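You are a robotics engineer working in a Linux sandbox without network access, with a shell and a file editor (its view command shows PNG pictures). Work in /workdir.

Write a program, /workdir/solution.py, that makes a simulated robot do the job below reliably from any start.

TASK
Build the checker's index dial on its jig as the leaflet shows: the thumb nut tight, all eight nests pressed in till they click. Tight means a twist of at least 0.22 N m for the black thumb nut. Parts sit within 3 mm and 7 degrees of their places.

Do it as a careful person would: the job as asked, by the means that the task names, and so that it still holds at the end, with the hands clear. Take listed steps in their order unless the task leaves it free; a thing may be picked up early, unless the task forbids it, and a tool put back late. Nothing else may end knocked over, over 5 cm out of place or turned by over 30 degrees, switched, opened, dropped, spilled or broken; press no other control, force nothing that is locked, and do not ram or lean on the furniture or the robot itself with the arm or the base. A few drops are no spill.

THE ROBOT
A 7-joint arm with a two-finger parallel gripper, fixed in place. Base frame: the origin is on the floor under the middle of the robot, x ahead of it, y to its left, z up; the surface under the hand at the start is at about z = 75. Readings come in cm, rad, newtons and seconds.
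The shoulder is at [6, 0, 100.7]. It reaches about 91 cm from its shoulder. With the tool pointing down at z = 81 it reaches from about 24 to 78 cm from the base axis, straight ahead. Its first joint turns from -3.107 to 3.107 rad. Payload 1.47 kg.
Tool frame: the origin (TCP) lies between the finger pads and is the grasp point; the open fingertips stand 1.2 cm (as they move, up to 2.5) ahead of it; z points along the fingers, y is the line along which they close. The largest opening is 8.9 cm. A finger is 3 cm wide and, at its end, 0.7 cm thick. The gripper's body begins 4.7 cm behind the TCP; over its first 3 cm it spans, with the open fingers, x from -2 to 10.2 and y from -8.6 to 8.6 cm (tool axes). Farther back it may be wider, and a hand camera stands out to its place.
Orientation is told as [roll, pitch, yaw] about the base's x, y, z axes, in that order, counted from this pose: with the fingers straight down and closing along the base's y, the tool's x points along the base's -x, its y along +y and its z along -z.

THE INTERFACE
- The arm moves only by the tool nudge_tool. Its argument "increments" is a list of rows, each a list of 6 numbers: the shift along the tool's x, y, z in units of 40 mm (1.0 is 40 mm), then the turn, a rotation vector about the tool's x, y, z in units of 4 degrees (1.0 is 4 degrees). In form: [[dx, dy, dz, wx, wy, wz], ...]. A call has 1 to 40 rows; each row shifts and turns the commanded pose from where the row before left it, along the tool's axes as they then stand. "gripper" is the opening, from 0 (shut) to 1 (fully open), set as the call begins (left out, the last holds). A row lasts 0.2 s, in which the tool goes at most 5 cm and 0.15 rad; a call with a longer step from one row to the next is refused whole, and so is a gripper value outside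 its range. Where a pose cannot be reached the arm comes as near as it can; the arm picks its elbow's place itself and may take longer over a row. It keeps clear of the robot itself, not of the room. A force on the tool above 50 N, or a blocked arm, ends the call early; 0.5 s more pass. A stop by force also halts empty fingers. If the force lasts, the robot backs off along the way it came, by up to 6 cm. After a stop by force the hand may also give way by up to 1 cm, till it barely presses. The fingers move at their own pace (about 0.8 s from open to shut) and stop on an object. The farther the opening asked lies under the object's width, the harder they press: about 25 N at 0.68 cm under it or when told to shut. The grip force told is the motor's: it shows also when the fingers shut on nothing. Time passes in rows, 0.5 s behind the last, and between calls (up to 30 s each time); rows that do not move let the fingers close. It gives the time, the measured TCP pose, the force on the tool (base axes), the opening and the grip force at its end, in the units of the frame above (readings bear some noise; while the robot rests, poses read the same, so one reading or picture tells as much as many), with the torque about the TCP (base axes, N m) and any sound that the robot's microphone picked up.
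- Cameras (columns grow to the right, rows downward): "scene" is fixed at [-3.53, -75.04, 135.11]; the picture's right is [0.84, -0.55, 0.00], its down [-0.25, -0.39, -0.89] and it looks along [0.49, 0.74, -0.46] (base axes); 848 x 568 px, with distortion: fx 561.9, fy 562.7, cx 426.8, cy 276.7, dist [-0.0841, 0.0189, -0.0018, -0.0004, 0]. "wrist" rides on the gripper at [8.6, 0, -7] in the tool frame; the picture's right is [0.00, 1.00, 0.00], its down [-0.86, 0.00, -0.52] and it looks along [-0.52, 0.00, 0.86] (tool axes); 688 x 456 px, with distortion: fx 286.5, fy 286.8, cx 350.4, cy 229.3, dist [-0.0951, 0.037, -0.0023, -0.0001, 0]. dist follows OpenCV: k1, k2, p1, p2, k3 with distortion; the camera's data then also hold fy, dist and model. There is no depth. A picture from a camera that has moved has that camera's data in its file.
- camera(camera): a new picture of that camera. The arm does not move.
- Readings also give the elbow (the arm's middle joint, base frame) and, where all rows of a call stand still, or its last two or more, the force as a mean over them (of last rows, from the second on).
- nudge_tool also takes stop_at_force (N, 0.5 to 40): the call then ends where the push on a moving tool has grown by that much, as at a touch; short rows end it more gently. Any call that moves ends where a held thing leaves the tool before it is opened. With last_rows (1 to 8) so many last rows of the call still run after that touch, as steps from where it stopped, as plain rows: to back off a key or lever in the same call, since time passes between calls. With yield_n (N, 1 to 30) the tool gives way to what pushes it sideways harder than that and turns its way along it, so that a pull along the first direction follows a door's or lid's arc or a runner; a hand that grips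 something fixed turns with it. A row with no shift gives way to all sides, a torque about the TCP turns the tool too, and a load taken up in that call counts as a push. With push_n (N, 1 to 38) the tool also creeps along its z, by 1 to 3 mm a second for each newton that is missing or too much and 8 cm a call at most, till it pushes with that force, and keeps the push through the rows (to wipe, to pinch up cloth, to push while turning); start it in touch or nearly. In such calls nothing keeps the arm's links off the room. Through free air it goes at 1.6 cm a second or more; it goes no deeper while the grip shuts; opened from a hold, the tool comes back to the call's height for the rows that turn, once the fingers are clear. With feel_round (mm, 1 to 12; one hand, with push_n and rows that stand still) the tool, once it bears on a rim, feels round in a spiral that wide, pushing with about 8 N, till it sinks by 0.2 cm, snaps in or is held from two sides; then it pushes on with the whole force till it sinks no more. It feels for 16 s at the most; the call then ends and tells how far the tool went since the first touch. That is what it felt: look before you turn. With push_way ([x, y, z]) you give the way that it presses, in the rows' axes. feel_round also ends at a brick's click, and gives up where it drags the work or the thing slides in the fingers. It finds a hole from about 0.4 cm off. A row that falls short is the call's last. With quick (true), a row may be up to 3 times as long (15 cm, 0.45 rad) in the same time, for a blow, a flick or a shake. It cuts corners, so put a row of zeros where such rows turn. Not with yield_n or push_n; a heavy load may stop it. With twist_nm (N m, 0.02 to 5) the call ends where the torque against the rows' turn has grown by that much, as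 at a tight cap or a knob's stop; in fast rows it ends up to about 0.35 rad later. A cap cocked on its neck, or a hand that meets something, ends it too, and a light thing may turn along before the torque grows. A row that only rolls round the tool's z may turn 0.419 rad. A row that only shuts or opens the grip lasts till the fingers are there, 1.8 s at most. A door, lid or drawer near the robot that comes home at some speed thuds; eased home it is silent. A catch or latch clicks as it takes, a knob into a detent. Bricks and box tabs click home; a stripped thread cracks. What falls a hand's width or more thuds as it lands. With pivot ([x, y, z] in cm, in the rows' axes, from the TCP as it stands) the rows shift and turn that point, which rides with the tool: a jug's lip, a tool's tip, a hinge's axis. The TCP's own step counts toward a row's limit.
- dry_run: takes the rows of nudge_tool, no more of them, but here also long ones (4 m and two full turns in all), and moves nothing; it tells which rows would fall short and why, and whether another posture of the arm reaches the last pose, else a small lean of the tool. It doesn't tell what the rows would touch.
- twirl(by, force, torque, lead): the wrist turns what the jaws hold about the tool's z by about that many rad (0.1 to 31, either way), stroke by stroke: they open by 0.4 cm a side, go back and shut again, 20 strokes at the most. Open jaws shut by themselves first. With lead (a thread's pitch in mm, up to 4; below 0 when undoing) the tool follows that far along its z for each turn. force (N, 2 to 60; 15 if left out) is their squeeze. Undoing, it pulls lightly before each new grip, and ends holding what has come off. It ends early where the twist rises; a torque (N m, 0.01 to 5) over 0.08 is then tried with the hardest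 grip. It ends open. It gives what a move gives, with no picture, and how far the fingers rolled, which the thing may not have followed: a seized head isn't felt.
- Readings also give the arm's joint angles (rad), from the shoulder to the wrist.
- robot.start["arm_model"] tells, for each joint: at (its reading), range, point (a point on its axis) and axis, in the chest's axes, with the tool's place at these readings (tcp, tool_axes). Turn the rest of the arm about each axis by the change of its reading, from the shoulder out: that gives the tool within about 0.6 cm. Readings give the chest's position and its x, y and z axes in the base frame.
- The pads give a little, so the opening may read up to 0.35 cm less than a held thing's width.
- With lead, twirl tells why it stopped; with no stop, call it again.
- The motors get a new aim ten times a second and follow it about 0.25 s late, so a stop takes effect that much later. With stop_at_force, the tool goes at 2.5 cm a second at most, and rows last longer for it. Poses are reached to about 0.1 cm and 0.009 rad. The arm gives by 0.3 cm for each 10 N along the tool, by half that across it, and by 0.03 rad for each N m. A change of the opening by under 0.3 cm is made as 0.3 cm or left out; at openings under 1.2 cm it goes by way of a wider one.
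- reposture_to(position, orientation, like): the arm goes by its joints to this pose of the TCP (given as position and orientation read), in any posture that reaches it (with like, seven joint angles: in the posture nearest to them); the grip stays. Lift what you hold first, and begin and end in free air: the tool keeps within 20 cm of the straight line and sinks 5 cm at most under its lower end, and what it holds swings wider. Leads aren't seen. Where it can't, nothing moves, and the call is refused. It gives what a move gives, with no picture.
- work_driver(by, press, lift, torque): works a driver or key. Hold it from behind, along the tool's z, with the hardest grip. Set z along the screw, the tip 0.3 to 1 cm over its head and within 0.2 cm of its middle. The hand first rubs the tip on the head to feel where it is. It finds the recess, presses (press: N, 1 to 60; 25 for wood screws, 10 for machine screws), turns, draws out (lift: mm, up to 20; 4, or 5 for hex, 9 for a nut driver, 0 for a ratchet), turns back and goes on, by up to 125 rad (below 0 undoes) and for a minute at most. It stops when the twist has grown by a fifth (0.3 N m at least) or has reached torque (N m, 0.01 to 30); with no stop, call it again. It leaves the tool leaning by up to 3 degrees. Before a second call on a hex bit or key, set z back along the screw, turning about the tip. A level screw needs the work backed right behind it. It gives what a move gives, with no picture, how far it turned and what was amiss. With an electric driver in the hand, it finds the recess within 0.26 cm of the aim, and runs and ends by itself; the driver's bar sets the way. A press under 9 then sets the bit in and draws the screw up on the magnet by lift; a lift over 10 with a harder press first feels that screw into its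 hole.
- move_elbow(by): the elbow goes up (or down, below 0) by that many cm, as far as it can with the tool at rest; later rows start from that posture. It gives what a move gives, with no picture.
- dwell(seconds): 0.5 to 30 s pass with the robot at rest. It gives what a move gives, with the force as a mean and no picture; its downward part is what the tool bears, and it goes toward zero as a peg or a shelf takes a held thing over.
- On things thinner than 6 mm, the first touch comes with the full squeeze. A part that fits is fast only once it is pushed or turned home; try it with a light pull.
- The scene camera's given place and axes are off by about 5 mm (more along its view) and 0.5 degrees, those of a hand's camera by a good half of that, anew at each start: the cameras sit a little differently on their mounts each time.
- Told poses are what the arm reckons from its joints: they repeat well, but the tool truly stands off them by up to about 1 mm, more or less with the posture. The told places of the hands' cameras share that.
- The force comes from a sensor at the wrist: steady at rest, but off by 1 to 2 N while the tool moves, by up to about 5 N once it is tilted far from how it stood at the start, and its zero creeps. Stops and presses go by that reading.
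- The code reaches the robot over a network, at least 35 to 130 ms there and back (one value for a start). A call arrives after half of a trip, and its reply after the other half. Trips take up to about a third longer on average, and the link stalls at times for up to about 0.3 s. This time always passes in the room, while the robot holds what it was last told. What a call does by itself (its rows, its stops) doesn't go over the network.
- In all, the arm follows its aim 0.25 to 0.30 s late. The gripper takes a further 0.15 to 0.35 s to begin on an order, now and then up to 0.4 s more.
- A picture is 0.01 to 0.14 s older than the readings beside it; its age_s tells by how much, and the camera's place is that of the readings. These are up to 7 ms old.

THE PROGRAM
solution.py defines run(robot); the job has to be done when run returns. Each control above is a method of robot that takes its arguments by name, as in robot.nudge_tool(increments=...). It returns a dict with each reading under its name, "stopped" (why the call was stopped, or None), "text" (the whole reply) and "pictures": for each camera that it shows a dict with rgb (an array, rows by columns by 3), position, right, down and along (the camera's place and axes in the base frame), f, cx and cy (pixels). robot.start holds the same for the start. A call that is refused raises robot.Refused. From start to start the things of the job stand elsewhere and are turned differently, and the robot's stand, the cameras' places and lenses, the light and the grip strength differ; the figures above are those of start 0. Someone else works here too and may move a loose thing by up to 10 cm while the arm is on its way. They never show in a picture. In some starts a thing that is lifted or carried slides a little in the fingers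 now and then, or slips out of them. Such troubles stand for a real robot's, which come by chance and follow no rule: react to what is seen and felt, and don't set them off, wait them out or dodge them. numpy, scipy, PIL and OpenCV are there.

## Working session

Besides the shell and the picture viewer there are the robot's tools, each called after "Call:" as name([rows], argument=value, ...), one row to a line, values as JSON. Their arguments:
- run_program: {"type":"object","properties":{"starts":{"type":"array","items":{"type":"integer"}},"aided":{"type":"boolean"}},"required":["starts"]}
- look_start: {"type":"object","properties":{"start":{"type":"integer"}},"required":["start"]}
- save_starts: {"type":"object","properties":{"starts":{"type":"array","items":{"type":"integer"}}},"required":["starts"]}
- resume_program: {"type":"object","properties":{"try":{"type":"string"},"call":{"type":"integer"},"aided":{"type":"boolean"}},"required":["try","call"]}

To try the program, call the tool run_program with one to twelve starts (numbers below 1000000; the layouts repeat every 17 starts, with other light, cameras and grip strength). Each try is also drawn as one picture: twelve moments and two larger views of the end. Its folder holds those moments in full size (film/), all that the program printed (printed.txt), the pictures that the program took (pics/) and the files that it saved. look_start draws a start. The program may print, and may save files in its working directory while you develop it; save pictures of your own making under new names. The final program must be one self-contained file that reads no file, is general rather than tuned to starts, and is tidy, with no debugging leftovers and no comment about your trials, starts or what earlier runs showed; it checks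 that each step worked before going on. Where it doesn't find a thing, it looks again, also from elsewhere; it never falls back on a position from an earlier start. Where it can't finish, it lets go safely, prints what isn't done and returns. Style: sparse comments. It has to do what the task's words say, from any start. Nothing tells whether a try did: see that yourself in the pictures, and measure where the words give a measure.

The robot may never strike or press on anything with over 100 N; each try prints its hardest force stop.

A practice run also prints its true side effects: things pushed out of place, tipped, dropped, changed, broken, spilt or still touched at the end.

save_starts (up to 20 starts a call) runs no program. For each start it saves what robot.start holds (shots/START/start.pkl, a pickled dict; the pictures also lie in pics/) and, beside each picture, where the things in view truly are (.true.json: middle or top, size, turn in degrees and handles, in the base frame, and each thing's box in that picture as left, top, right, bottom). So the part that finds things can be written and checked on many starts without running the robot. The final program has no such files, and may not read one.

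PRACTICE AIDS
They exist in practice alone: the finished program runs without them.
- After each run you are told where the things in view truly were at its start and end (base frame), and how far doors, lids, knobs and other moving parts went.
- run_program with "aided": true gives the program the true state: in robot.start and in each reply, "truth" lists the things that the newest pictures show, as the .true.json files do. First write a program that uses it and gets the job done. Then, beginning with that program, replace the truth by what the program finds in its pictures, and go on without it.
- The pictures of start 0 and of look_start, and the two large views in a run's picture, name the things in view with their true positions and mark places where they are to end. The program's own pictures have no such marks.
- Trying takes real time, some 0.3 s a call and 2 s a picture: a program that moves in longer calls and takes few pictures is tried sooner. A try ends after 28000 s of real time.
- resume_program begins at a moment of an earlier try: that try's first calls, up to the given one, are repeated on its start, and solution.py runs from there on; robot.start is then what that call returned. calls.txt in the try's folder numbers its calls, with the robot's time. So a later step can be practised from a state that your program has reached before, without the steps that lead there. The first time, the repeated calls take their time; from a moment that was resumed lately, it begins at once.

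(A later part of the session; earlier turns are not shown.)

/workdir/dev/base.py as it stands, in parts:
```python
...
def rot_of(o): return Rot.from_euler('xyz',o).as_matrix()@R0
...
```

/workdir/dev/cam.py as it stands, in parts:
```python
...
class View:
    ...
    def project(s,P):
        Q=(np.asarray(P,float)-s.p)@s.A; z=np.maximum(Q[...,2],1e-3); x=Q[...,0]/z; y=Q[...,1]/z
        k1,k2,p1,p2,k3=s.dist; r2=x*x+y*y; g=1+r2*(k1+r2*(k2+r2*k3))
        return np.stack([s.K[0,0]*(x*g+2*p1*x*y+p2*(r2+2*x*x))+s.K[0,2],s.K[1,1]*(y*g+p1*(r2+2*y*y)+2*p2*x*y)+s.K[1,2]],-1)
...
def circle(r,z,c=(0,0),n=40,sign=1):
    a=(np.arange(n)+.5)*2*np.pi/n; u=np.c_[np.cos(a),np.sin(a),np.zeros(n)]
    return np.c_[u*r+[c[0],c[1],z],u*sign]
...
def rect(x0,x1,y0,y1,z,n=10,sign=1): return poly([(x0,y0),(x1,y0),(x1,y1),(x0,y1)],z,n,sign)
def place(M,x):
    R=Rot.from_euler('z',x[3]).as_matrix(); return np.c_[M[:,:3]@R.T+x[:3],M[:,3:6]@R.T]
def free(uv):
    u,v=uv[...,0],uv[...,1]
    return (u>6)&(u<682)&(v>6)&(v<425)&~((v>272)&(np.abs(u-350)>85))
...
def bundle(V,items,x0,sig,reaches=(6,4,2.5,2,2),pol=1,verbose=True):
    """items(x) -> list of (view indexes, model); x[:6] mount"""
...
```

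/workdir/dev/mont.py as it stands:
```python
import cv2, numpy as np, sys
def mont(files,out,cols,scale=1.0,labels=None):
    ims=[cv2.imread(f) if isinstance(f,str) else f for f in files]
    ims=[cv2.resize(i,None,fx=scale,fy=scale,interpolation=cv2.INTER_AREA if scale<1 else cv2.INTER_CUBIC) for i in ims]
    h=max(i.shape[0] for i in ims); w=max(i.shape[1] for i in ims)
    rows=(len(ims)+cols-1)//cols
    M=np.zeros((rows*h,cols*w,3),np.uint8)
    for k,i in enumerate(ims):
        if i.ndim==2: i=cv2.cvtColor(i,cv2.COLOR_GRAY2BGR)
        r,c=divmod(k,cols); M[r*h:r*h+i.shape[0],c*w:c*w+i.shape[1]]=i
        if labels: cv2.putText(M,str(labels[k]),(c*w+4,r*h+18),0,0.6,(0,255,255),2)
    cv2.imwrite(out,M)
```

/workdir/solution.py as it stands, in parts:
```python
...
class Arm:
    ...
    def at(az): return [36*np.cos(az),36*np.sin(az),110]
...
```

Call:
run_program(starts=[9,10,11,12,13,14,15,16], aided=true)

```text
start 9: the program ran to its end; ended at 8 s after 10 calls; force stops 0; side effects: none; picture: runs/006_start9/film.png
truly, at the start (base frame, cm): bronze thrust ring middle [52.9, -3.5, 75.5], turned -93.0 degrees; dial hub middle [29.3, 34.9, 76.2], turned -23.0 degrees; index dial middle [37.8, 17.0, 76.1], turned -79.0 degrees; steel clamp ring middle [45.2, 33.5, 75.5], turned 3.0 degrees; steel dowel middle [52.4, -21.0, 77.4], turned -85.0 degrees; steel dowel middle [52.7, -25.4, 77.4], turned -85.0 degrees; yellow reject gate middle [51.7, -40.3, 76.0], turned 29.0 degrees; red nest middle [33.4, -24.8, 76.3], turned -86.0 degrees; red nest middle [33.8, -30.0, 76.3], turned -86.0 degrees; red nest middle [34.2, -35.2, 76.3], turned -86.0 degrees; red nest middle [34.6, -40.4, 76.3], turned -86.0 degrees; red nest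 middle [38.8, -24.4, 76.3], turned -86.0 degrees; red nest middle [39.2, -29.6, 76.3], turned -86.0 degrees; red nest middle [39.6, -34.8, 76.3], turned -86.0 degrees; red nest middle [40.0, -40.0, 76.3], turned -86.0 degrees; black thumb nut middle [52.8, 15.0, 76.1], turned 75.0 degrees
truly, at the end (base frame, cm): bronze thrust ring middle [52.9, -3.5, 75.5], turned -93.0 degrees; dial hub middle [29.3, 34.9, 76.2], turned -23.0 degrees; index dial middle [37.8, 17.0, 76.1], turned -79.0 degrees; steel clamp ring middle [45.2, 33.5, 75.5], turned 3.0 degrees; steel dowel middle [52.4, -21.0, 77.4], turned -85.0 degrees; steel dowel middle [52.7, -25.4, 77.4], turned -85.0 degrees; yellow reject gate middle [51.7, -40.3, 76.0], turned 29.0 degrees; red nest middle [33.4, -24.8, 76.3], turned -86.0 degrees; red nest middle [33.8, -30.0, 76.3], turned -86.0 degrees; red nest middle [34.2, -35.2, 76.3], turned -86.0 degrees; red nest middle [34.6, -40.4, 76.3], turned -86.0 degrees; red nest middle [38.8, -24.4, 76.3], turned -86.0 degrees; red nest middle [39.2, -29.6, 76.3], turned -86.0 degrees; red nest middle [39.6, -34.8, 76.3], turned -86.0 degrees; red nest middle [40.0, -40.0, 76.3], turned -86.0 degrees; black thumb nut middle [52.8, 15.0, 76.1], turned 75.0 degrees

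start 10: the program ran to its end; ended at 10 s after 10 calls; force stops 0; side effects: none; picture: runs/006_start10/film.png
truly, at the start (base frame, cm): bronze thrust ring middle [35.8, -18.8, 75.5], turned -144.0 degrees; dial hub middle [52.6, 17.5, 76.2], turned -90.0 degrees; index dial middle [35.4, 8.9, 76.1], turned 31.0 degrees; steel clamp ring middle [47.9, 28.2, 75.5], turned -11.0 degrees; steel dowel middle [52.9, -32.5, 77.4], turned -84.0 degrees; steel dowel middle [53.4, -36.9, 77.4], turned -84.0 degrees; yellow reject gate middle [57.3, -24.1, 76.0], turned 26.0 degrees; red nest middle [37.5, -35.4, 76.3], turned -91.0 degrees; red nest middle [37.4, -40.6, 76.3], turned -91.0 degrees; red nest middle [37.3, -45.8, 76.3], turned -91.0 degrees; red nest middle [37.1, -51.0, 76.3], turned -91.0 degrees; red nest middle [42.9, -35.5, 76.3], turned -91.0 degrees; red nest middle [42.8, -40.7, 76.3], turned -91.0 degrees; red nest middle [42.7, -45.9, 76.3], turned -91.0 degrees; red nest middle [42.5, -51.1, 76.3], turned -91.0 degrees; black thumb nut middle [32.6, 27.2, 76.1], turned 160.0 degrees
truly, at the end (base frame, cm): bronze thrust ring middle [35.8, -18.8, 75.5], turned -144.0 degrees; dial hub middle [52.6, 17.5, 76.2], turned -90.0 degrees; index dial middle [35.4, 8.9, 76.1], turned 31.0 degrees; steel clamp ring middle [47.9, 28.2, 75.5], turned -11.0 degrees; steel dowel middle [52.9, -32.5, 77.4], turned -84.0 degrees; steel dowel middle [53.4, -36.9, 77.4], turned -84.0 degrees; yellow reject gate middle [57.3, -24.1, 76.0], turned 26.0 degrees; red nest middle [37.5, -35.4, 76.3], turned -91.0 degrees; red nest middle [37.4, -40.6, 76.3], turned -91.0 degrees; red nest middle [37.3, -45.8, 76.3], turned -91.0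 degrees; red nest middle [37.1, -51.0, 76.3], turned -91.0 degrees; red nest middle [42.9, -35.5, 76.3], turned -91.0 degrees; red nest middle [42.8, -40.7, 76.3], turned -91.0 degrees; red nest middle [42.7, -45.9, 76.3], turned -91.0 degrees; red nest middle [42.5, -51.1, 76.3], turned -91.0 degrees; black thumb nut middle [32.6, 27.2, 76.1], turned 160.0 degrees

start 11: the program ran to its end; ended at 12 s after 11 calls; force stops 0; side effects: none; picture: runs/006_start11/film.png
truly, at the start (base frame, cm): bronze thrust ring middle [43.2, 47.6, 75.5], turned -147.0 degrees; dial hub middle [38.2, 56.1, 76.2], turned 145.0 degrees; index dial middle [23.3, 48.3, 76.1], turned 55.0 degrees; steel clamp ring middle [23.2, 69.4, 75.5], turned -62.0 degrees; steel dowel middle [68.6, 26.0, 77.4], turned -34.0 degrees; steel dowel middle [72.3, 23.6, 77.4], turned -34.0 degrees; yellow reject gate middle [70.1, 41.0, 76.0], turned -172.0 degrees; red nest middle [54.8, 18.0, 76.3], turned -61.0 degrees; red nest middle [57.3, 13.5, 76.3], turned -61.0 degrees; red nest middle [59.9, 9.0, 76.3], turned -61.0 degrees; red nest middle [62.5, 4.4, 76.3], turned -61.0 degrees; red nest middle [59.5, 20.7, 76.3], turned -61.0 degrees; red nest middle [62.0, 16.1, 76.3], turned -61.0 degrees; red nest middle [64.6, 11.6, 76.3], turned -61.0 degrees; red nest middle [67.2, 7.1, 76.3], turned -61.0 degrees; black thumb nut middle [8.8, 57.7, 76.1], turned -82.0 degrees
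truly, at the end (base frame, cm): bronze thrust ring middle [43.2, 47.6, 75.5], turned -147.0 degrees; dial hub middle [38.2, 56.1, 76.2], turned 145.0 degrees; index dial middle [23.3, 48.3, 76.1], turned 55.0 degrees; steel clamp ring middle [23.2, 69.4, 75.5], turned -62.0 degrees; steel dowel middle [68.6, 26.0, 77.4], turned -34.0 degrees; steel dowel middle [72.3, 23.6, 77.4], turned -34.0 degrees; yellow reject gate middle [70.1, 41.0, 76.0], turned -172.0 degrees; red nest middle [54.8, 18.0, 76.3], turned -61.0 degrees; red nest middle [57.3, 13.5, 76.3], turned -61.0 degrees; red nest middle [59.9, 9.0, 76.3], turned -61.0 degrees; red nest middle [62.5, 4.4, 76.3], turned -61.0 degrees; red nest middle [59.5, 20.7, 76.3], turned -61.0 degrees; red nest middle [62.0, 16.1, 76.3], turned -61.0 degrees; red nest middle [64.6, 11.6, 76.3], turned -61.0 degrees; red nest middle [67.2, 7.1, 76.3], turned -61.0 degrees; black thumb nut middle [8.8, 57.7, 76.1], turned -82.0 degrees

start 12: the program ran to its end; ended at 10 s after 10 calls; force stops 0; side effects: none; picture: runs/006_start12/film.png
truly, at the start (base frame, cm): bronze thrust ring middle [20.9, 37.0, 75.5], turned -31.0 degrees; dial hub middle [27.3, 57.3, 76.2], turned -75.0 degrees; index dial middle [11.7, 51.9, 76.1], turned -41.0 degrees; steel clamp ring middle [-1.2, 60.3, 75.5], turned 100.0 degrees; steel dowel middle [55.3, 33.3, 77.4], turned -43.0 degrees; steel dowel middle [58.5, 30.3, 77.4], turned -43.0 degrees; yellow reject gate middle [75.7, 23.0, 76.0], turned -63.0 degrees; red nest middle [45.9, 20.4, 76.3], turned -44.0 degrees; red nest middle [49.6, 16.7, 76.3], turned -44.0 degrees; red nest middle [53.3, 13.1, 76.3], turned -44.0 degrees; red nest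 middle [57.0, 9.5, 76.3], turned -44.0 degrees; red nest middle [49.6, 24.2, 76.3], turned -44.0 degrees; red nest middle [53.3, 20.6, 76.3], turned -44.0 degrees; red nest middle [57.1, 17.0, 76.3], turned -44.0 degrees; red nest middle [60.8, 13.3, 76.3], turned -44.0 degrees; black thumb nut middle [8.8, 67.4, 76.1], turned 45.0 degrees
truly, at the end (base frame, cm): bronze thrust ring middle [20.9, 37.0, 75.5], turned -31.0 degrees; dial hub middle [27.3, 57.3, 76.2], turned -75.0 degrees; index dial middle [11.7, 51.9, 76.1], turned -41.0 degrees; steel clamp ring middle [-1.2, 60.3, 75.5], turned 100.0 degrees; steel dowel middle [55.3, 33.3, 77.4], turned -43.0 degrees; steel dowel middle [58.5, 30.3, 77.4], turned -43.0 degrees; yellow reject gate middle [75.7, 23.0, 76.0], turned -63.0 degrees; red nest middle [45.9, 20.4, 76.3], turned -44.0 degrees; red nest middle [49.6, 16.7, 76.3], turned -44.0 degrees; red nest middle [53.3, 13.1, 76.3], turned -44.0 degrees; red nest middle [57.0, 9.5, 76.3], turned -44.0 degrees; red nest middle [49.6, 24.2, 76.3], turned -44.0 degrees; red nest middle [53.3, 20.6, 76.3], turned -44.0 degrees; red nest middle [57.1, 17.0, 76.3], turned -44.0 degrees; red nest middle [60.8, 13.3, 76.3], turned -44.0 degrees; black thumb nut middle [8.8, 67.4, 76.1], turned 45.0 degrees

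start 13: the program ran to its end; ended at 12 s after 10 calls; force stops 0; side effects: none; picture: runs/006_start13/film.png
truly, at the start (base frame, cm): bronze thrust ring middle [28.7, 58.7, 75.5], turned 146.0 degrees; dial hub middle [19.2, 67.4, 76.2], turned -39.0 degrees; index dial middle [14.6, 50.9, 76.1], turned -32.0 degrees; steel clamp ring middle [13.1, 71.6, 75.5], turned -38.0 degrees; steel dowel middle [52.6, 32.1, 77.4], turned -75.0 degrees; steel dowel middle [53.8, 27.9, 77.4], turned -75.0 degrees; yellow reject gate middle [73.6, 19.5, 76.0], turned -124.0 degrees; red nest middle [43.6, 13.5, 76.3], turned -43.0 degrees; red nest middle [47.4, 10.0, 76.3], turned -43.0 degrees; red nest middle [51.2, 6.4, 76.3], turned -43.0 degrees; red nest middle [55.0, 2.9, 76.3], turned -43.0 degrees; red nest middle [47.3, 17.5, 76.3], turned -43.0 degrees; red nest middle [51.1, 13.9, 76.3], turned -43.0 degrees; red nest middle [54.9, 10.4, 76.3], turned -43.0 degrees; red nest middle [58.7, 6.8, 76.3], turned -43.0 degrees; black thumb nut middle [4.9, 65.1, 76.1], turned 20.0 degrees
truly, at the end (base frame, cm): bronze thrust ring middle [28.7, 58.7, 75.5], turned 146.0 degrees; dial hub middle [19.2, 67.4, 76.2], turned -39.0 degrees; index dial middle [14.6, 50.9, 76.1], turned -32.0 degrees; steel clamp ring middle [13.1, 71.6, 75.5], turned -38.0 degrees; steel dowel middle [52.6, 32.1, 77.4], turned -75.0 degrees; steel dowel middle [53.8, 27.9, 77.4], turned -75.0 degrees; yellow reject gate middle [73.6, 19.5, 76.0], turned -124.0 degrees; red nest middle [43.6, 13.5, 76.3], turned -43.0 degrees; red nest middle [47.4, 10.0, 76.3], turned -43.0 degrees; red nest middle [51.2, 6.4, 76.3], turned -43.0 degrees; red nest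 middle [55.0, 2.9, 76.3], turned -43.0 degrees; red nest middle [47.3, 17.5, 76.3], turned -43.0 degrees; red nest middle [51.1, 13.9, 76.3], turned -43.0 degrees; red nest middle [54.9, 10.4, 76.3], turned -43.0 degrees; red nest middle [58.7, 6.8, 76.3], turned -43.0 degrees; black thumb nut middle [4.9, 65.1, 76.1], turned 20.0 degrees

start 14: the program ran to its end; ended at 9 s after 10 calls; force stops 0; side effects: none; picture: runs/006_start14/film.png
truly, at the start (base frame, cm): bronze thrust ring middle [50.8, 34.2, 75.5], turned 17.0 degrees; dial hub middle [32.5, 9.5, 76.2], turned 10.0 degrees; index dial middle [34.0, 31.7, 76.1], turned -89.0 degrees; steel clamp ring middle [48.1, 43.5, 75.5], turned 20.0 degrees; steel dowel middle [52.2, -20.9, 77.4], turned -74.0 degrees; steel dowel middle [53.4, -25.1, 77.4], turned -74.0 degrees; yellow reject gate middle [51.3, -36.2, 76.0], turned 13.0 degrees; red nest middle [31.8, -19.2, 76.3], turned -86.0 degrees; red nest middle [32.2, -24.4, 76.3], turned -86.0 degrees; red nest middle [32.6, -29.5, 76.3], turned -86.0 degrees; red nest middle [33.0, -34.7, 76.3], turned -86.0 degrees; red nest middle [37.1, -18.8, 76.3], turned -86.0 degrees; red nest middle [37.5, -24.0, 76.3], turned -86.0 degrees; red nest middle [37.9, -29.1, 76.3], turned -86.0 degrees; red nest middle [38.3, -34.3, 76.3], turned -86.0 degrees; black thumb nut middle [31.0, 45.2, 76.1], turned -49.0 degrees
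truly, at the end (base frame, cm): bronze thrust ring middle [50.8, 34.2, 75.5], turned 17.0 degrees; dial hub middle [32.5, 9.5, 76.2], turned 10.0 degrees; index dial middle [34.0, 31.7, 76.1], turned -89.0 degrees; steel clamp ring middle [48.1, 43.5, 75.5], turned 20.0 degrees; steel dowel middle [53.4, -25.1, 77.4], turned -74.0 degrees; yellow reject gate middle [51.3, -36.2, 76.0], turned 13.0 degrees; red nest middle [31.8, -19.2, 76.3], turned -86.0 degrees; red nest middle [32.2, -24.4, 76.3], turned -86.0 degrees; red nest middle [32.6, -29.5, 76.3], turned -86.0 degrees; red nest middle [33.0, -34.7, 76.3], turned -86.0 degrees; red nest middle [37.1, -18.8, 76.3], turned -86.0 degrees; red nest middle [37.5, -24.0, 76.3], turned -86.0 degrees; red nest middle [37.9, -29.1, 76.3], turned -86.0 degrees; red nest middle [38.3, -34.3, 76.3], turned -86.0 degrees; black thumb nut middle [31.0, 45.2, 76.1], turned -49.0 degrees

start 15: the program ran to its end; ended at 10 s after 10 calls; force stops 0; side effects: none; picture: runs/006_start15/film.png
truly, at the start (base frame, cm): bronze thrust ring middle [33.9, 52.7, 75.5], turned -25.0 degrees; dial hub middle [32.3, 63.8, 76.2], turned -133.0 degrees; index dial middle [17.4, 56.8, 76.1], turned -49.0 degrees; steel clamp ring middle [19.4, 81.2, 75.5], turned 84.0 degrees; steel dowel middle [59.9, 29.8, 77.4], turned -45.0 degrees; steel dowel middle [63.0, 26.7, 77.4], turned -45.0 degrees; yellow reject gate middle [76.9, 25.2, 76.0], turned -157.0 degrees; red nest middle [49.5, 19.7, 76.3], turned -50.0 degrees; red nest middle [52.9, 15.7, 76.3], turned -50.0 degrees; red nest middle [56.2, 11.7, 76.3], turned -50.0 degrees; red nest middle [59.5, 7.7, 76.3], turned -50.0 degrees;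 red nest middle [53.7, 23.2, 76.3], turned -50.0 degrees; red nest middle [57.0, 19.2, 76.3], turned -50.0 degrees; red nest middle [60.3, 15.2, 76.3], turned -50.0 degrees; red nest middle [63.7, 11.2, 76.3], turned -50.0 degrees; black thumb nut middle [10.2, 71.8, 76.1], turned -111.0 degrees
truly, at the end (base frame, cm): bronze thrust ring middle [33.9, 52.7, 75.5], turned -25.0 degrees; dial hub middle [32.3, 63.8, 76.2], turned -133.0 degrees; index dial middle [17.4, 56.8, 76.1], turned -49.0 degrees; steel clamp ring middle [19.4, 81.2, 75.5], turned 84.0 degrees; steel dowel middle [59.9, 29.8, 77.4], turned -45.0 degrees; steel dowel middle [63.0, 26.7, 77.4], turned -45.0 degrees; yellow reject gate middle [76.9, 25.2, 76.0], turned -157.0 degrees; red nest middle [49.5, 19.7, 76.3], turned -50.0 degrees; red nest middle [52.9, 15.7, 76.3], turned -50.0 degrees; red nest middle [56.2, 11.7, 76.3], turned -50.0 degrees; red nest middle [59.5, 7.7, 76.3], turned -50.0 degrees; red nest middle [53.7, 23.2, 76.3], turned -50.0 degrees; red nest middle [57.0, 19.2, 76.3], turned -50.0 degrees; red nest middle [60.3, 15.2, 76.3], turned -50.0 degrees; red nest middle [63.7, 11.2, 76.3], turned -50.0 degrees; black thumb nut middle [10.2, 71.8, 76.1], turned -111.0 degrees

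start 16: the program ran to its end; ended at 9 s after 10 calls; force stops 0; side effects: none; picture: runs/006_start16/film.png
truly, at the start (base frame, cm): bronze thrust ring middle [32.7, -6.9, 75.5], turned -46.0 degrees; dial hub middle [43.4, -1.6, 76.2], turned -156.0 degrees; index dial middle [37.3, 12.0, 76.1], turned -90.0 degrees; steel clamp ring middle [50.7, 8.8, 75.5], turned -26.0 degrees; steel dowel middle [59.6, -22.7, 77.4], turned -88.0 degrees; steel dowel middle [59.8, -27.1, 77.4], turned -88.0 degrees; yellow reject gate middle [52.7, -51.5, 76.0], turned -11.0 degrees; red nest middle [35.8, -31.4, 76.3], turned -99.0 degrees; red nest middle [34.9, -36.5, 76.3], turned -99.0 degrees; red nest middle [34.1, -41.7, 76.3], turned -99.0 degrees; red nest middle [33.3, -46.8, 76.3], turned -99.0 degrees; red nest middle [41.1, -32.3, 76.3], turned -99.0 degrees; red nest middle [40.3, -37.4, 76.3], turned -99.0 degrees; red nest middle [39.4, -42.5, 76.3], turned -99.0 degrees; red nest middle [38.6, -47.7, 76.3], turned -99.0 degrees; black thumb nut middle [31.9, 29.1, 76.1], turned -84.0 degrees
truly, at the end (base frame, cm): bronze thrust ring middle [32.7, -6.9, 75.5], turned -46.0 degrees; dial hub middle [43.4, -1.6, 76.2], turned -156.0 degrees; index dial middle [37.3, 12.0, 76.1], turned -90.0 degrees; steel clamp ring middle [50.7, 8.8, 75.5], turned -26.0 degrees; steel dowel middle [59.6, -22.7, 77.4], turned -88.0 degrees; steel dowel middle [59.8, -27.1, 77.4], turned -88.0 degrees; yellow reject gate middle [52.7, -51.5, 76.0], turned -11.0 degrees; red nest middle [35.8, -31.4, 76.3], turned -99.0 degrees; red nest middle [34.9, -36.5, 76.3], turned -99.0 degrees; red nest middle [34.1, -41.7, 76.3], turned -99.0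 degrees; red nest middle [33.3, -46.8, 76.3], turned -99.0 degrees; red nest middle [41.1, -32.3, 76.3], turned -99.0 degrees; red nest middle [40.3, -37.4, 76.3], turned -99.0 degrees; red nest middle [39.4, -42.5, 76.3], turned -99.0 degrees; red nest middle [38.6, -47.7, 76.3], turned -99.0 degrees; black thumb nut middle [31.9, 29.1, 76.1], turned -84.0 degrees
```

```bash
cd /workdir
cat > dev/t5.py <<'E'
import sys,glob; sys.path.insert(0,'dev')
from cam import *; from mont import *
ims=[]
for s in range(17):
    L=pickle.load(open(glob.glob(f'runs/00[56]_start{s}/log.pkl')[0],'rb'))
    V=[View(c) for c in L[:4]]
    t=np.arange(-70,90,.33); X,Y=np.meshgrid(np.arange(-15,95,.33),t[::-1]); P=np.stack([X,Y,np.full_like(X,76)],-1)
    best=np.full(X.shape,1e9); out=np.zeros(X.shape+(3,),np.uint8)
    for v in V:
        uv=v.project(P).astype(np.float32); d=np.linalg.norm(P-v.p,axis=-1)+np.abs(uv[...,0]-350)*.05; ok=free(uv)&((P-v.p)@v.A[:,2]>.55*np.linalg.norm(P-v.p,axis=-1))&(d<best)
        out[ok]=cv2.remap(v.rgb,uv[...,0],uv[...,1],cv2.INTER_LINEAR)[ok]; best[ok]=d[ok]
    ims.append(out[...,::-1].copy())
mont(ims,'dev/m1.png',6,1,list(range(17)))
E
python dev/t5.py
```

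```text
(no output)
```

View /workdir/dev/m1.png

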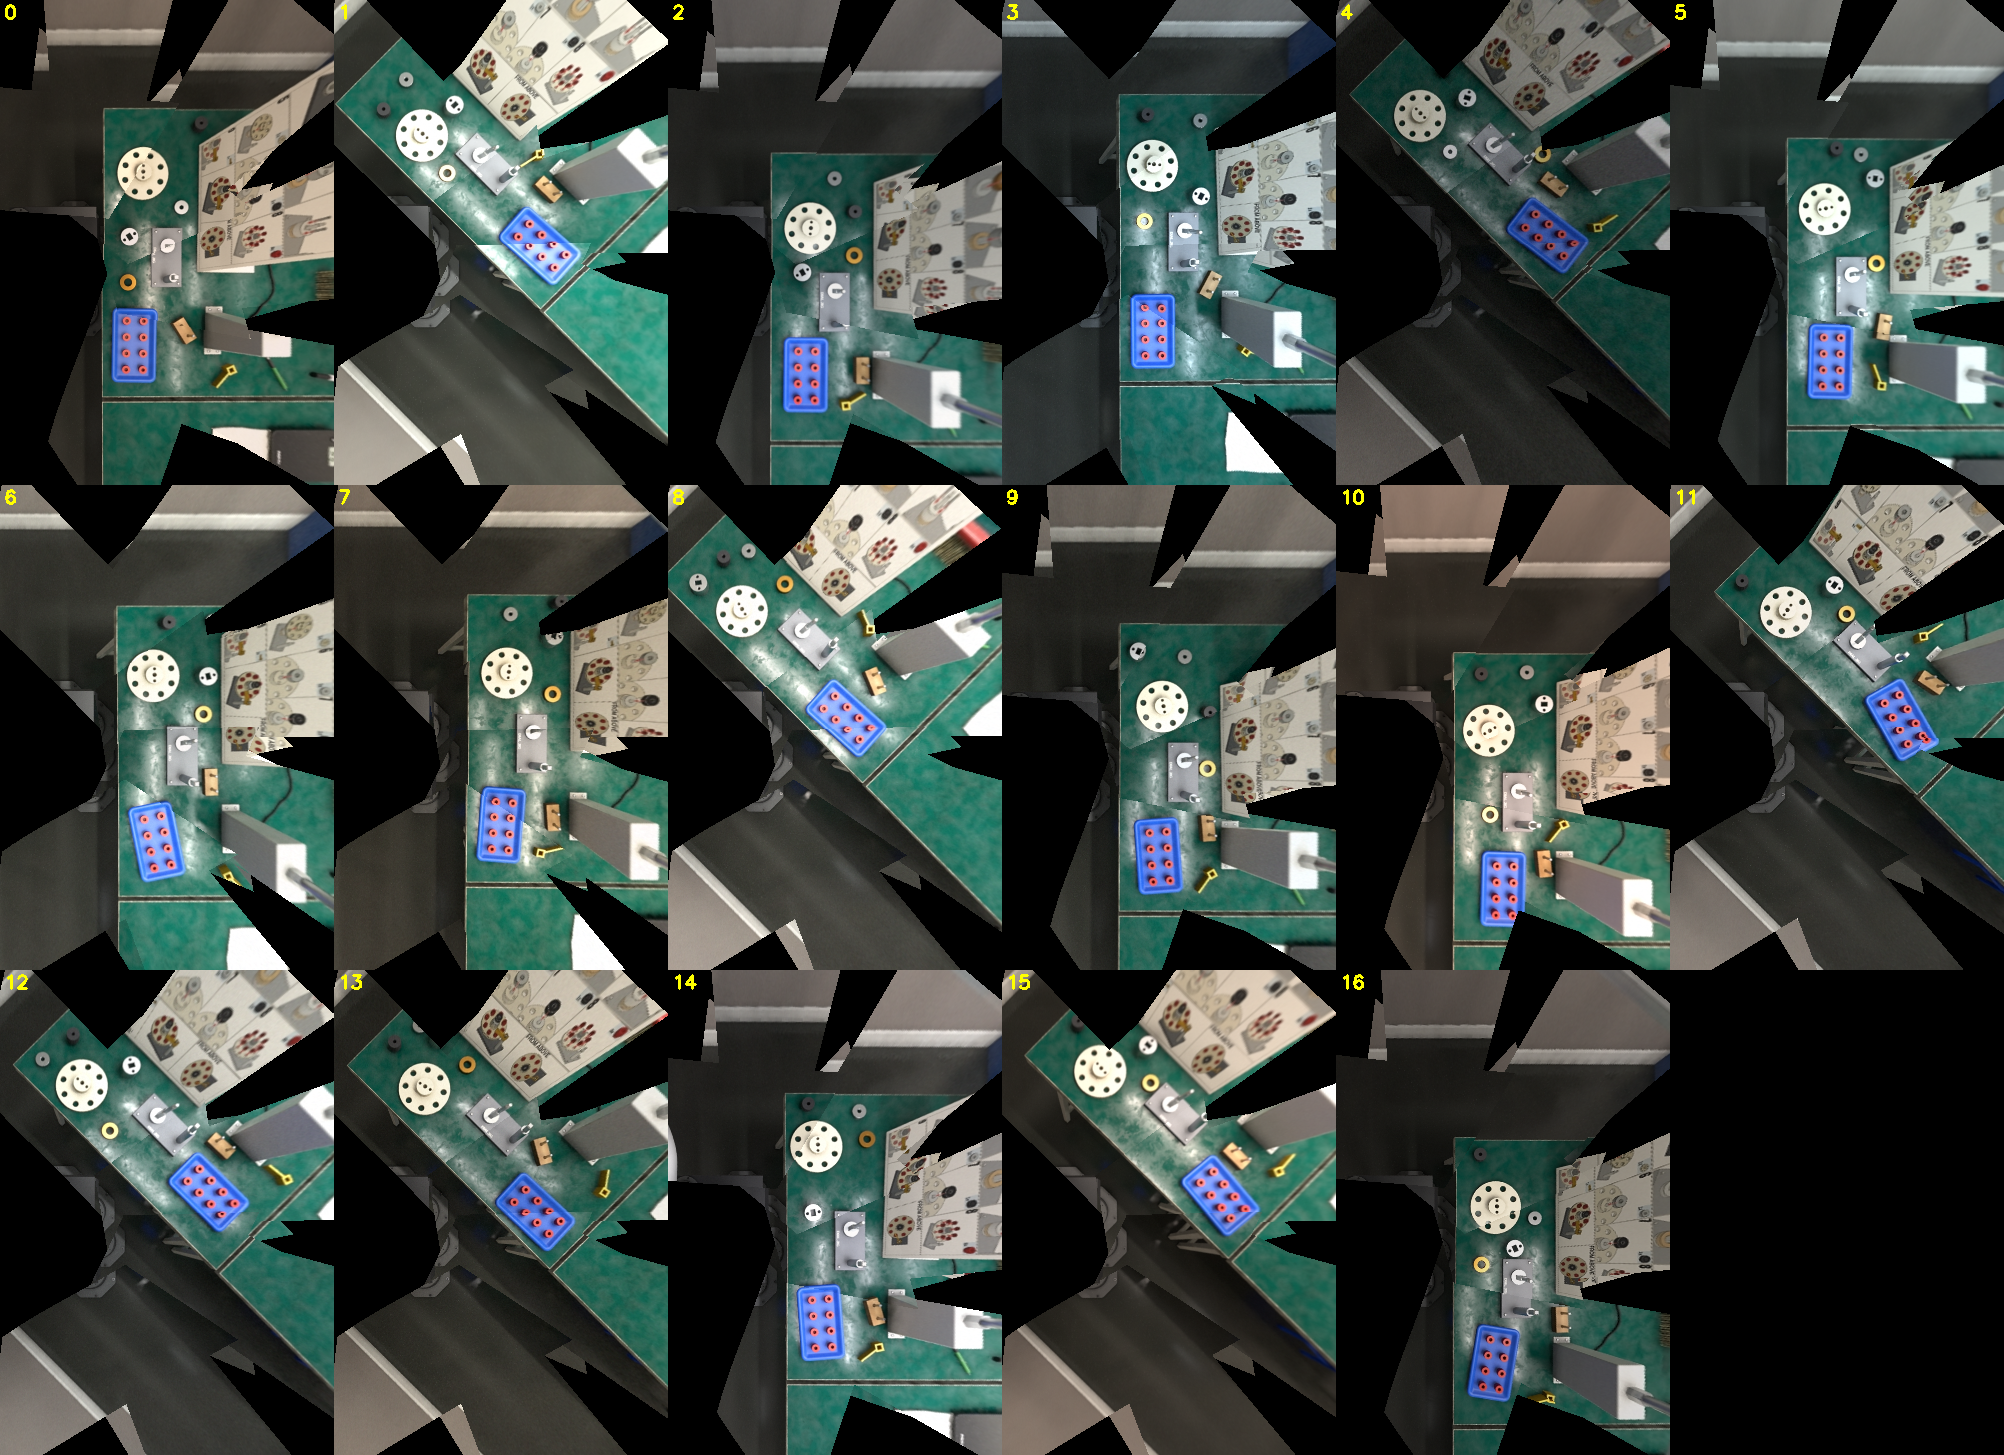

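```bash
cd /workdir; cat > dev/t6.py <<'E'
import sys,glob,time; sys.path.insert(0,'dev')
from cam import *; from mont import *
np.set_printoptions(precision=2,suppress=True,linewidth=150)
def grid(fr,box,res,z):
    X,Y=np.meshgrid(np.arange(box[0],box[1],res),np.arange(box[2],box[3],res)); co,si=np.cos(fr[2]),np.sin(fr[2])
    return np.stack([fr[0]+co*X-si*Y,fr[1]+si*X+co*Y,np.full_like(X,z)],-1)
def flat(v,P):
    uv=v.project(P).astype(np.float32); ok=free(uv)&((P-v.p)@v.A[:,2]>.55*np.linalg.norm(P-v.p,axis=-1))
    return cv2.remap(v.rgb,uv[...,0],uv[...,1],cv2.INTER_LINEAR),ok
def field(V,P):
    G=np.zeros(P.shape[:2]+(2,),np.float32); W=np.zeros(P.shape[:2],np.float32)
    for v in V:
        im,ok=flat(v,P); g=cv2.GaussianBlur(im.astype(np.float32).mean(2),(0,0),1.)
        d=np.dstack([cv2.Sobel(g,-1,1,0),cv2.Sobel(g,-1,0,1)])/8; d/=np.linalg.norm(d,axis=2,keepdims=True)+3
        w=ok*(30/np.linalg.norm(P-v.p,axis=-1))**4; G+=d*w[...,None]; W+=w
    return G/(W[...,None]+1e-6)
def match(G,M,res,yaws):
    best=(-1,)
    for yaw in yaws:
        Q=place(M,[0,0,0,yaw]); ij=np.round(Q[:,:2]/res).astype(int); h=np.abs(ij).max(); K=np.zeros((2*h+1,2*h+1,2),np.float32)
        np.add.at(K,(ij[:,1]+h,ij[:,0]+h),-Q[:,3:5]/len(Q))
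        S=sum(cv2.filter2D(np.ascontiguousarray(G[...,k]),-1,K[...,k],borderType=0) for k in (0,1)); _,m,_,l=cv2.minMaxLoc(S)
        if m>best[0]: best=(m,l,yaw)
    return best
JIG=np.vstack([rect(-5.93,13.45,-4.95,4.95,1.18,20),circle(2.46,2.0)])
ims=[];J={}
for s in range(17):
    L=pickle.load(open(glob.glob(f'runs/00[56]_start{s}/log.pkl')[0],'rb'))
    V=[View(c) for c in L[:4]]; t=time.time()
    P=grid((0,0,0),(10,80,-50,70),.35,76.3); m,l,yaw=match(field(V,P),JIG,.35,np.radians(np.arange(0,360,3)))
    p=P[l[1],l[0]]
    x=bundle(V,lambda x:[(range(4),place(JIG,[x[6],x[7],75,x[8]]))],np.r_[np.zeros(6),p[:2],yaw],np.r_[[.03]*3,[.0005]*3,1,1,.1],(4,3,2),verbose=False)
    J[s]=x[6:]; print(s,round(m,2),x[6:8],np.degrees(x[8]).round(1),x[:6],round(time.time()-t,1))
    P=grid(x[6:],(-48,56,-22,36),.22,75.2); best=np.full(P.shape[:2],1e9); out=np.zeros(P.shape,np.uint8)
    for v in V:
        im,ok=flat(v,P); d=np.linalg.norm(P-v.p,axis=-1); ok&=d<best; out[ok]=im[ok]; best[ok]=d[ok]
    ims.append(out[::-1,:,::-1].copy())
pickle.dump(J,open('dev/J.pkl','wb'))
med=cv2.resize(np.median([np.where(i.sum(2,keepdims=True)>0,i,128) for i in ims],0).astype(np.uint8),None,fx=3,fy=3,interpolation=cv2.INTER_CUBIC)
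for u in range(-40,56,10): cv2.line(med,(int((u+48)/.22*3),0),(int((u+48)/.22*3),900),(0,255,255),1); cv2.putText(med,str(u),(int((u+48)/.22*3),15),0,.5,(0,255,255))
for w in range(-20,36,10): r=int((36-w)/.22*3); cv2.line(med,(0,r),(1500,r),(0,255,255),1); cv2.putText(med,str(w),(0,r),0,.5,(0,255,255))
cv2.imwrite('dev/m2.png',med)
mont(ims,'dev/m1.png',4,1,list(range(17)))
E
python dev/t6.py
```

```text
0 0.75 [39.71  9.22] 270.1 [ 0.72  0.25  0.2   0.   -0.   -0.  ] 0.8
1 0.66 [32.49 38.07] 314.9 [ 0.07 -0.05  0.4   0.   -0.01  0.  ] 0.8
2 0.75 [39.77 -6.08] 269.8 [ 0.03  0.06  0.07  0.   -0.    0.  ] 0.8
3 0.77 [44.77 14.02] 270.1 [ 0.17  0.06 -0.28 -0.    0.    0.  ] 0.8
4 0.69 [36.18 41.47] 314.7 [-0.2   0.06  0.25  0.    0.    0.  ] 0.8
5 0.7 [44.71 -1.06] 269.7 [-0.02  0.07  0.22  0.   -0.   -0.  ] 0.7
6 0.68 [44.71  4.09] 270.1 [-0.09 -0.09  0.76  0.   -0.   -0.  ] 0.7
7 0.67 [49.97  8.49] 269.6 [ 0.19  0.55 -0.28  0.01 -0.   -0.  ] 0.8
8 0.71 [29.05 41.53] 314.9 [-0.22  0.31  0.28  0.    0.   -0.  ] 0.8
9 0.72 [44.81 -1.09] 269.8 [ 0.01  0.14  0.25 -0.    0.    0.  ] 0.7
10 0.73 [ 44.78 -11.12] 269.9 [-0.15  0.06 -0.12  0.    0.    0.  ] 0.8
11 0.78 [46.53 38.05] 315.1 [-0.16  0.41  0.19  0.    0.01 -0.  ] 0.7
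12 0.71 [36.08 41.37] 314.7 [ 0.02  0.19  0.3   0.01 -0.   -0.  ] 0.7
13 0.74 [35.94 41.66] 315.0 [ 0.21  0.06  0.17  0.   -0.   -0.  ] 0.7
14 0.77 [44.91  3.88] 269.9 [-0.11  0.03 -0.57  0.   -0.   -0.  ] 0.8
15 0.75 [39.11 45.13] 315.3 [ 0.39  0.03  0.33  0.   -0.   -0.  ] 0.8
16 0.63 [ 44.99 -11.01] 269.9 [ 0.6   0.39 -0.99 -0.   -0.   -0.  ] 0.8
```

View /workdir/dev/m1.png

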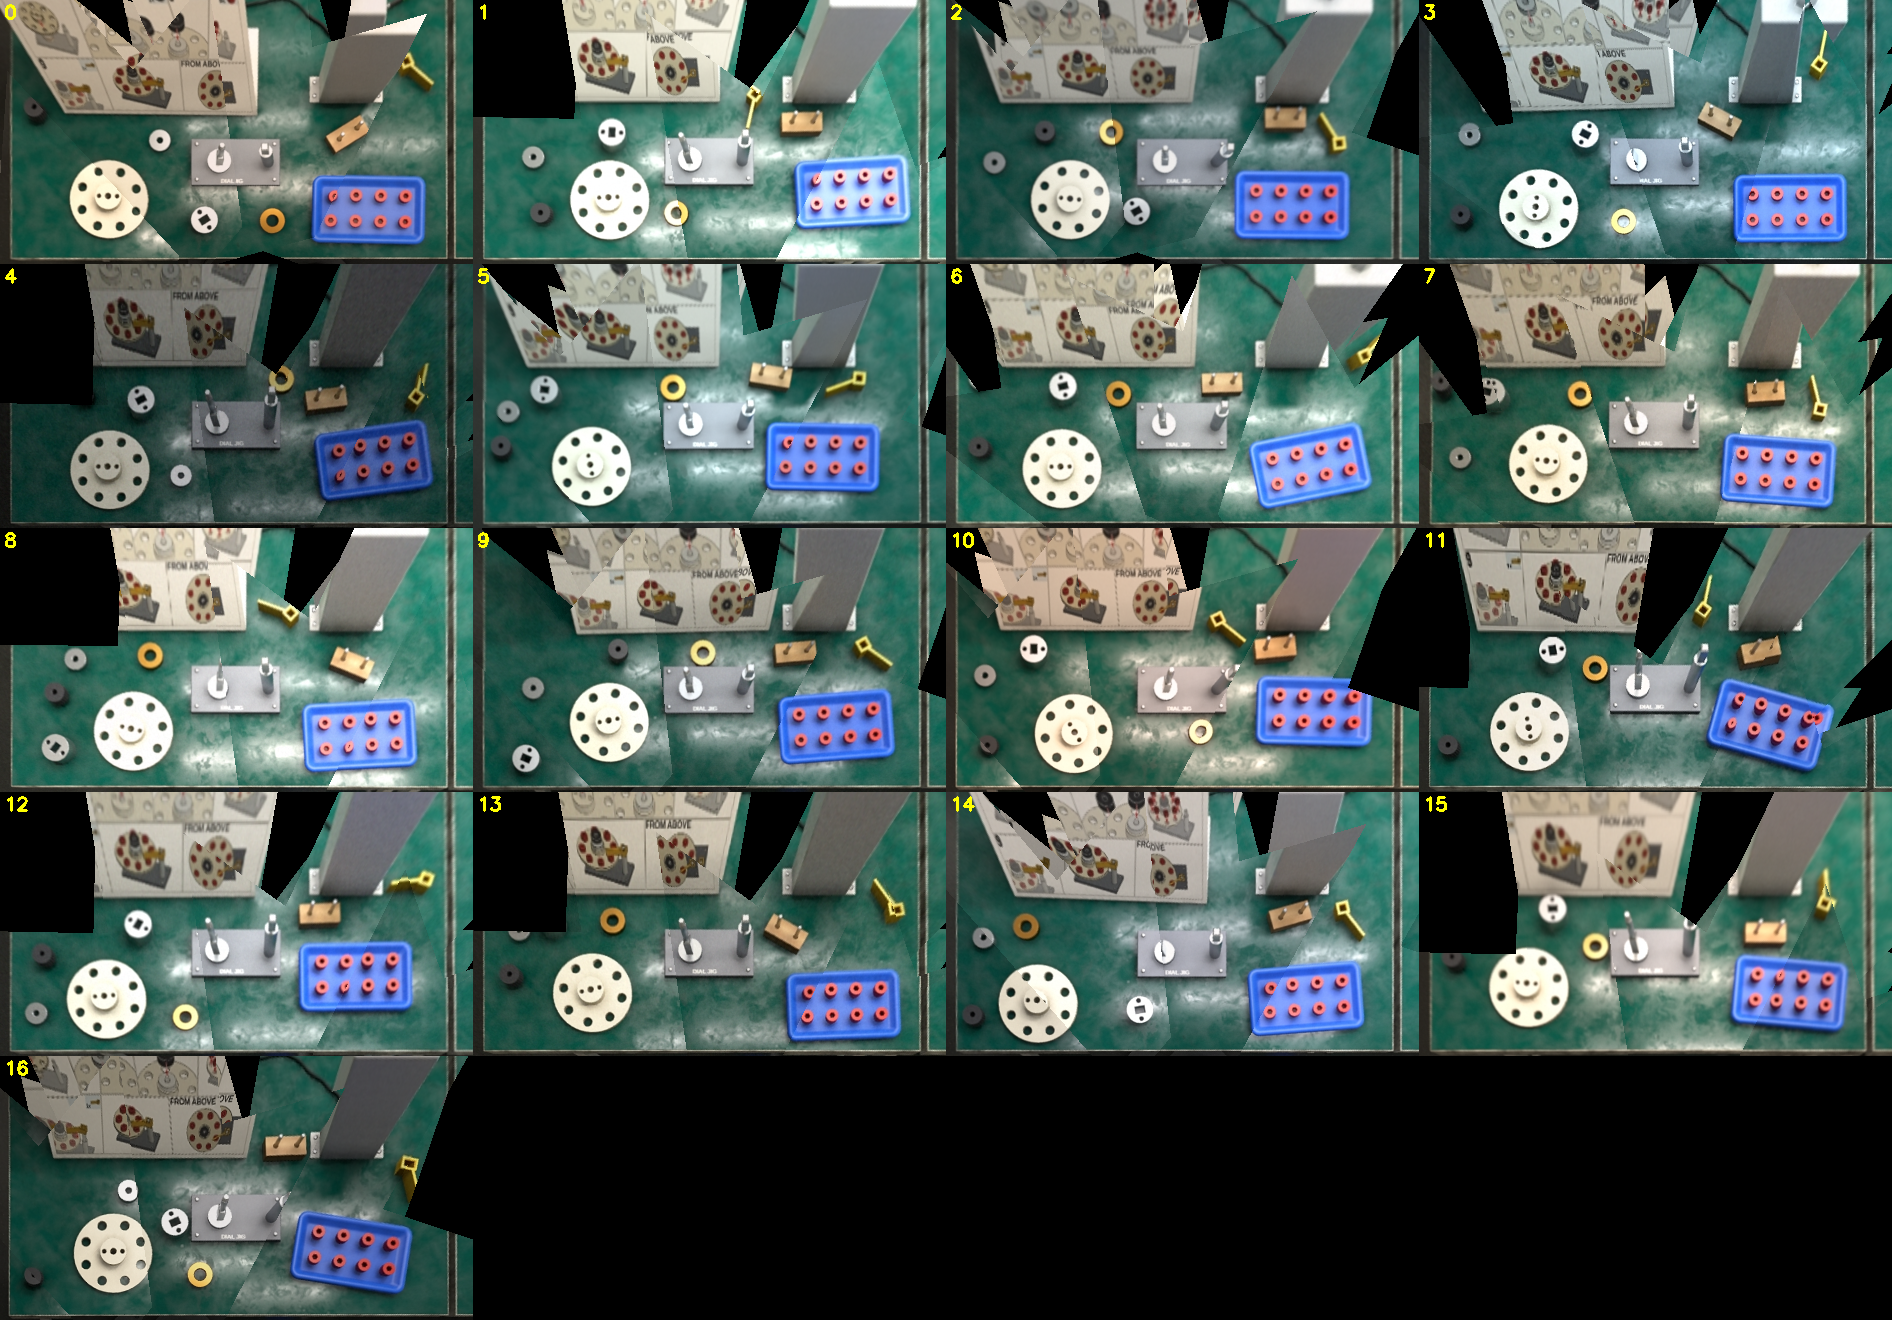

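View /workdir/dev/m2.png

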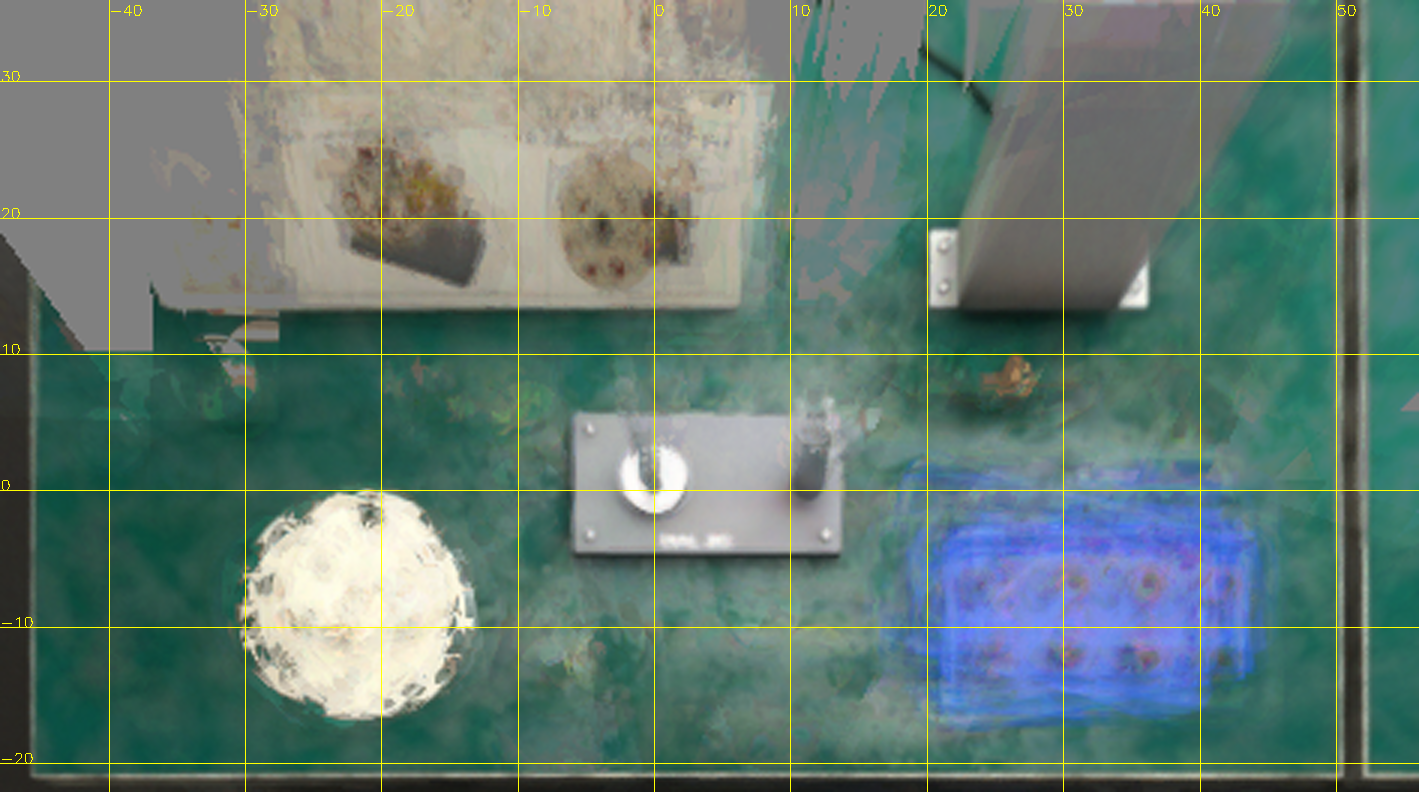

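```bash
cd /workdir; cat > dev/t7.py <<'E'
import sys,glob,time; sys.path.insert(0,'dev')
from cam import *; from mont import *; from base import rot_of
J=pickle.load(open('dev/J.pkl','rb'))
def box(x0,x1,y0,y1,z0,z1):
    C=np.array([[x,y,z] for x in (x0,x1) for y in (y0,y1) for z in (z0,z1)]); return [(C[i],C[j]) for i in range(8) for j in range(i) if bin(i^j).count('1')==1]
ims=[];ims2=[]
for s in (3,12,0,1,5,8):
    d=pickle.load(open(f'shots/{s}/start.pkl','rb')); v=View(d['pictures']['scene']); R=rot_of(d['orientation']); p=np.array(d['position']); j=J[s]
    k=2.5; im=cv2.resize(v.rgb[...,::-1],None,fx=k,fy=k,interpolation=cv2.INTER_CUBIC)
    def line(a,b,c): 
        q=((v.project(np.array([a,b]))+.5)*k-.5).round().astype(int); cv2.line(im,tuple(map(int,q[0])),tuple(map(int,q[1])),c,1,cv2.LINE_AA)
    for B in [(-1.5,1.5,4.45,5.8,-4.7,1.2),(-1.5,1.5,-5.8,-4.45,-4.7,1.2),(-2,2,-8.6,8.6,-7.7,-4.7),(-3.8,3.8,-5.5,5.5,-16,-7.7),(7,10.8,-2,2,-9.5,-4.7)]:
        for a,b in box(*B): line(p+R@a,p+R@b,(255,0,255))
    Rj=Rot.from_euler('z',j[2]).as_matrix(); o=np.array([j[0],j[1],75])
    E=box(22.3,34.1,13.3,19.3,0,17)+box(27,29.4,15.1,17.5,17,60)+[(np.array([u,11.6,0]),np.array([u,25,26.5])) for u in (-34.2,7.8)]
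    for a,b in E: line(o+Rj@a,o+Rj@b,(0,255,255))
    c=((v.project(p+R@[0,0,-10]))*k).astype(int); ims.append(im[max(c[1]-240,0):c[1]+200,max(c[0]-230,0):c[0]+230])
    c=((v.project(o+Rj@[18,16,14]))*k).astype(int); ims2.append(im[max(c[1]-240,0):c[1]+200,max(c[0]-230,0):c[0]+230])
mont(ims+ims2[:2],'dev/m1.png',4)
E
python dev/t7.py
```

```text
(no output)
```

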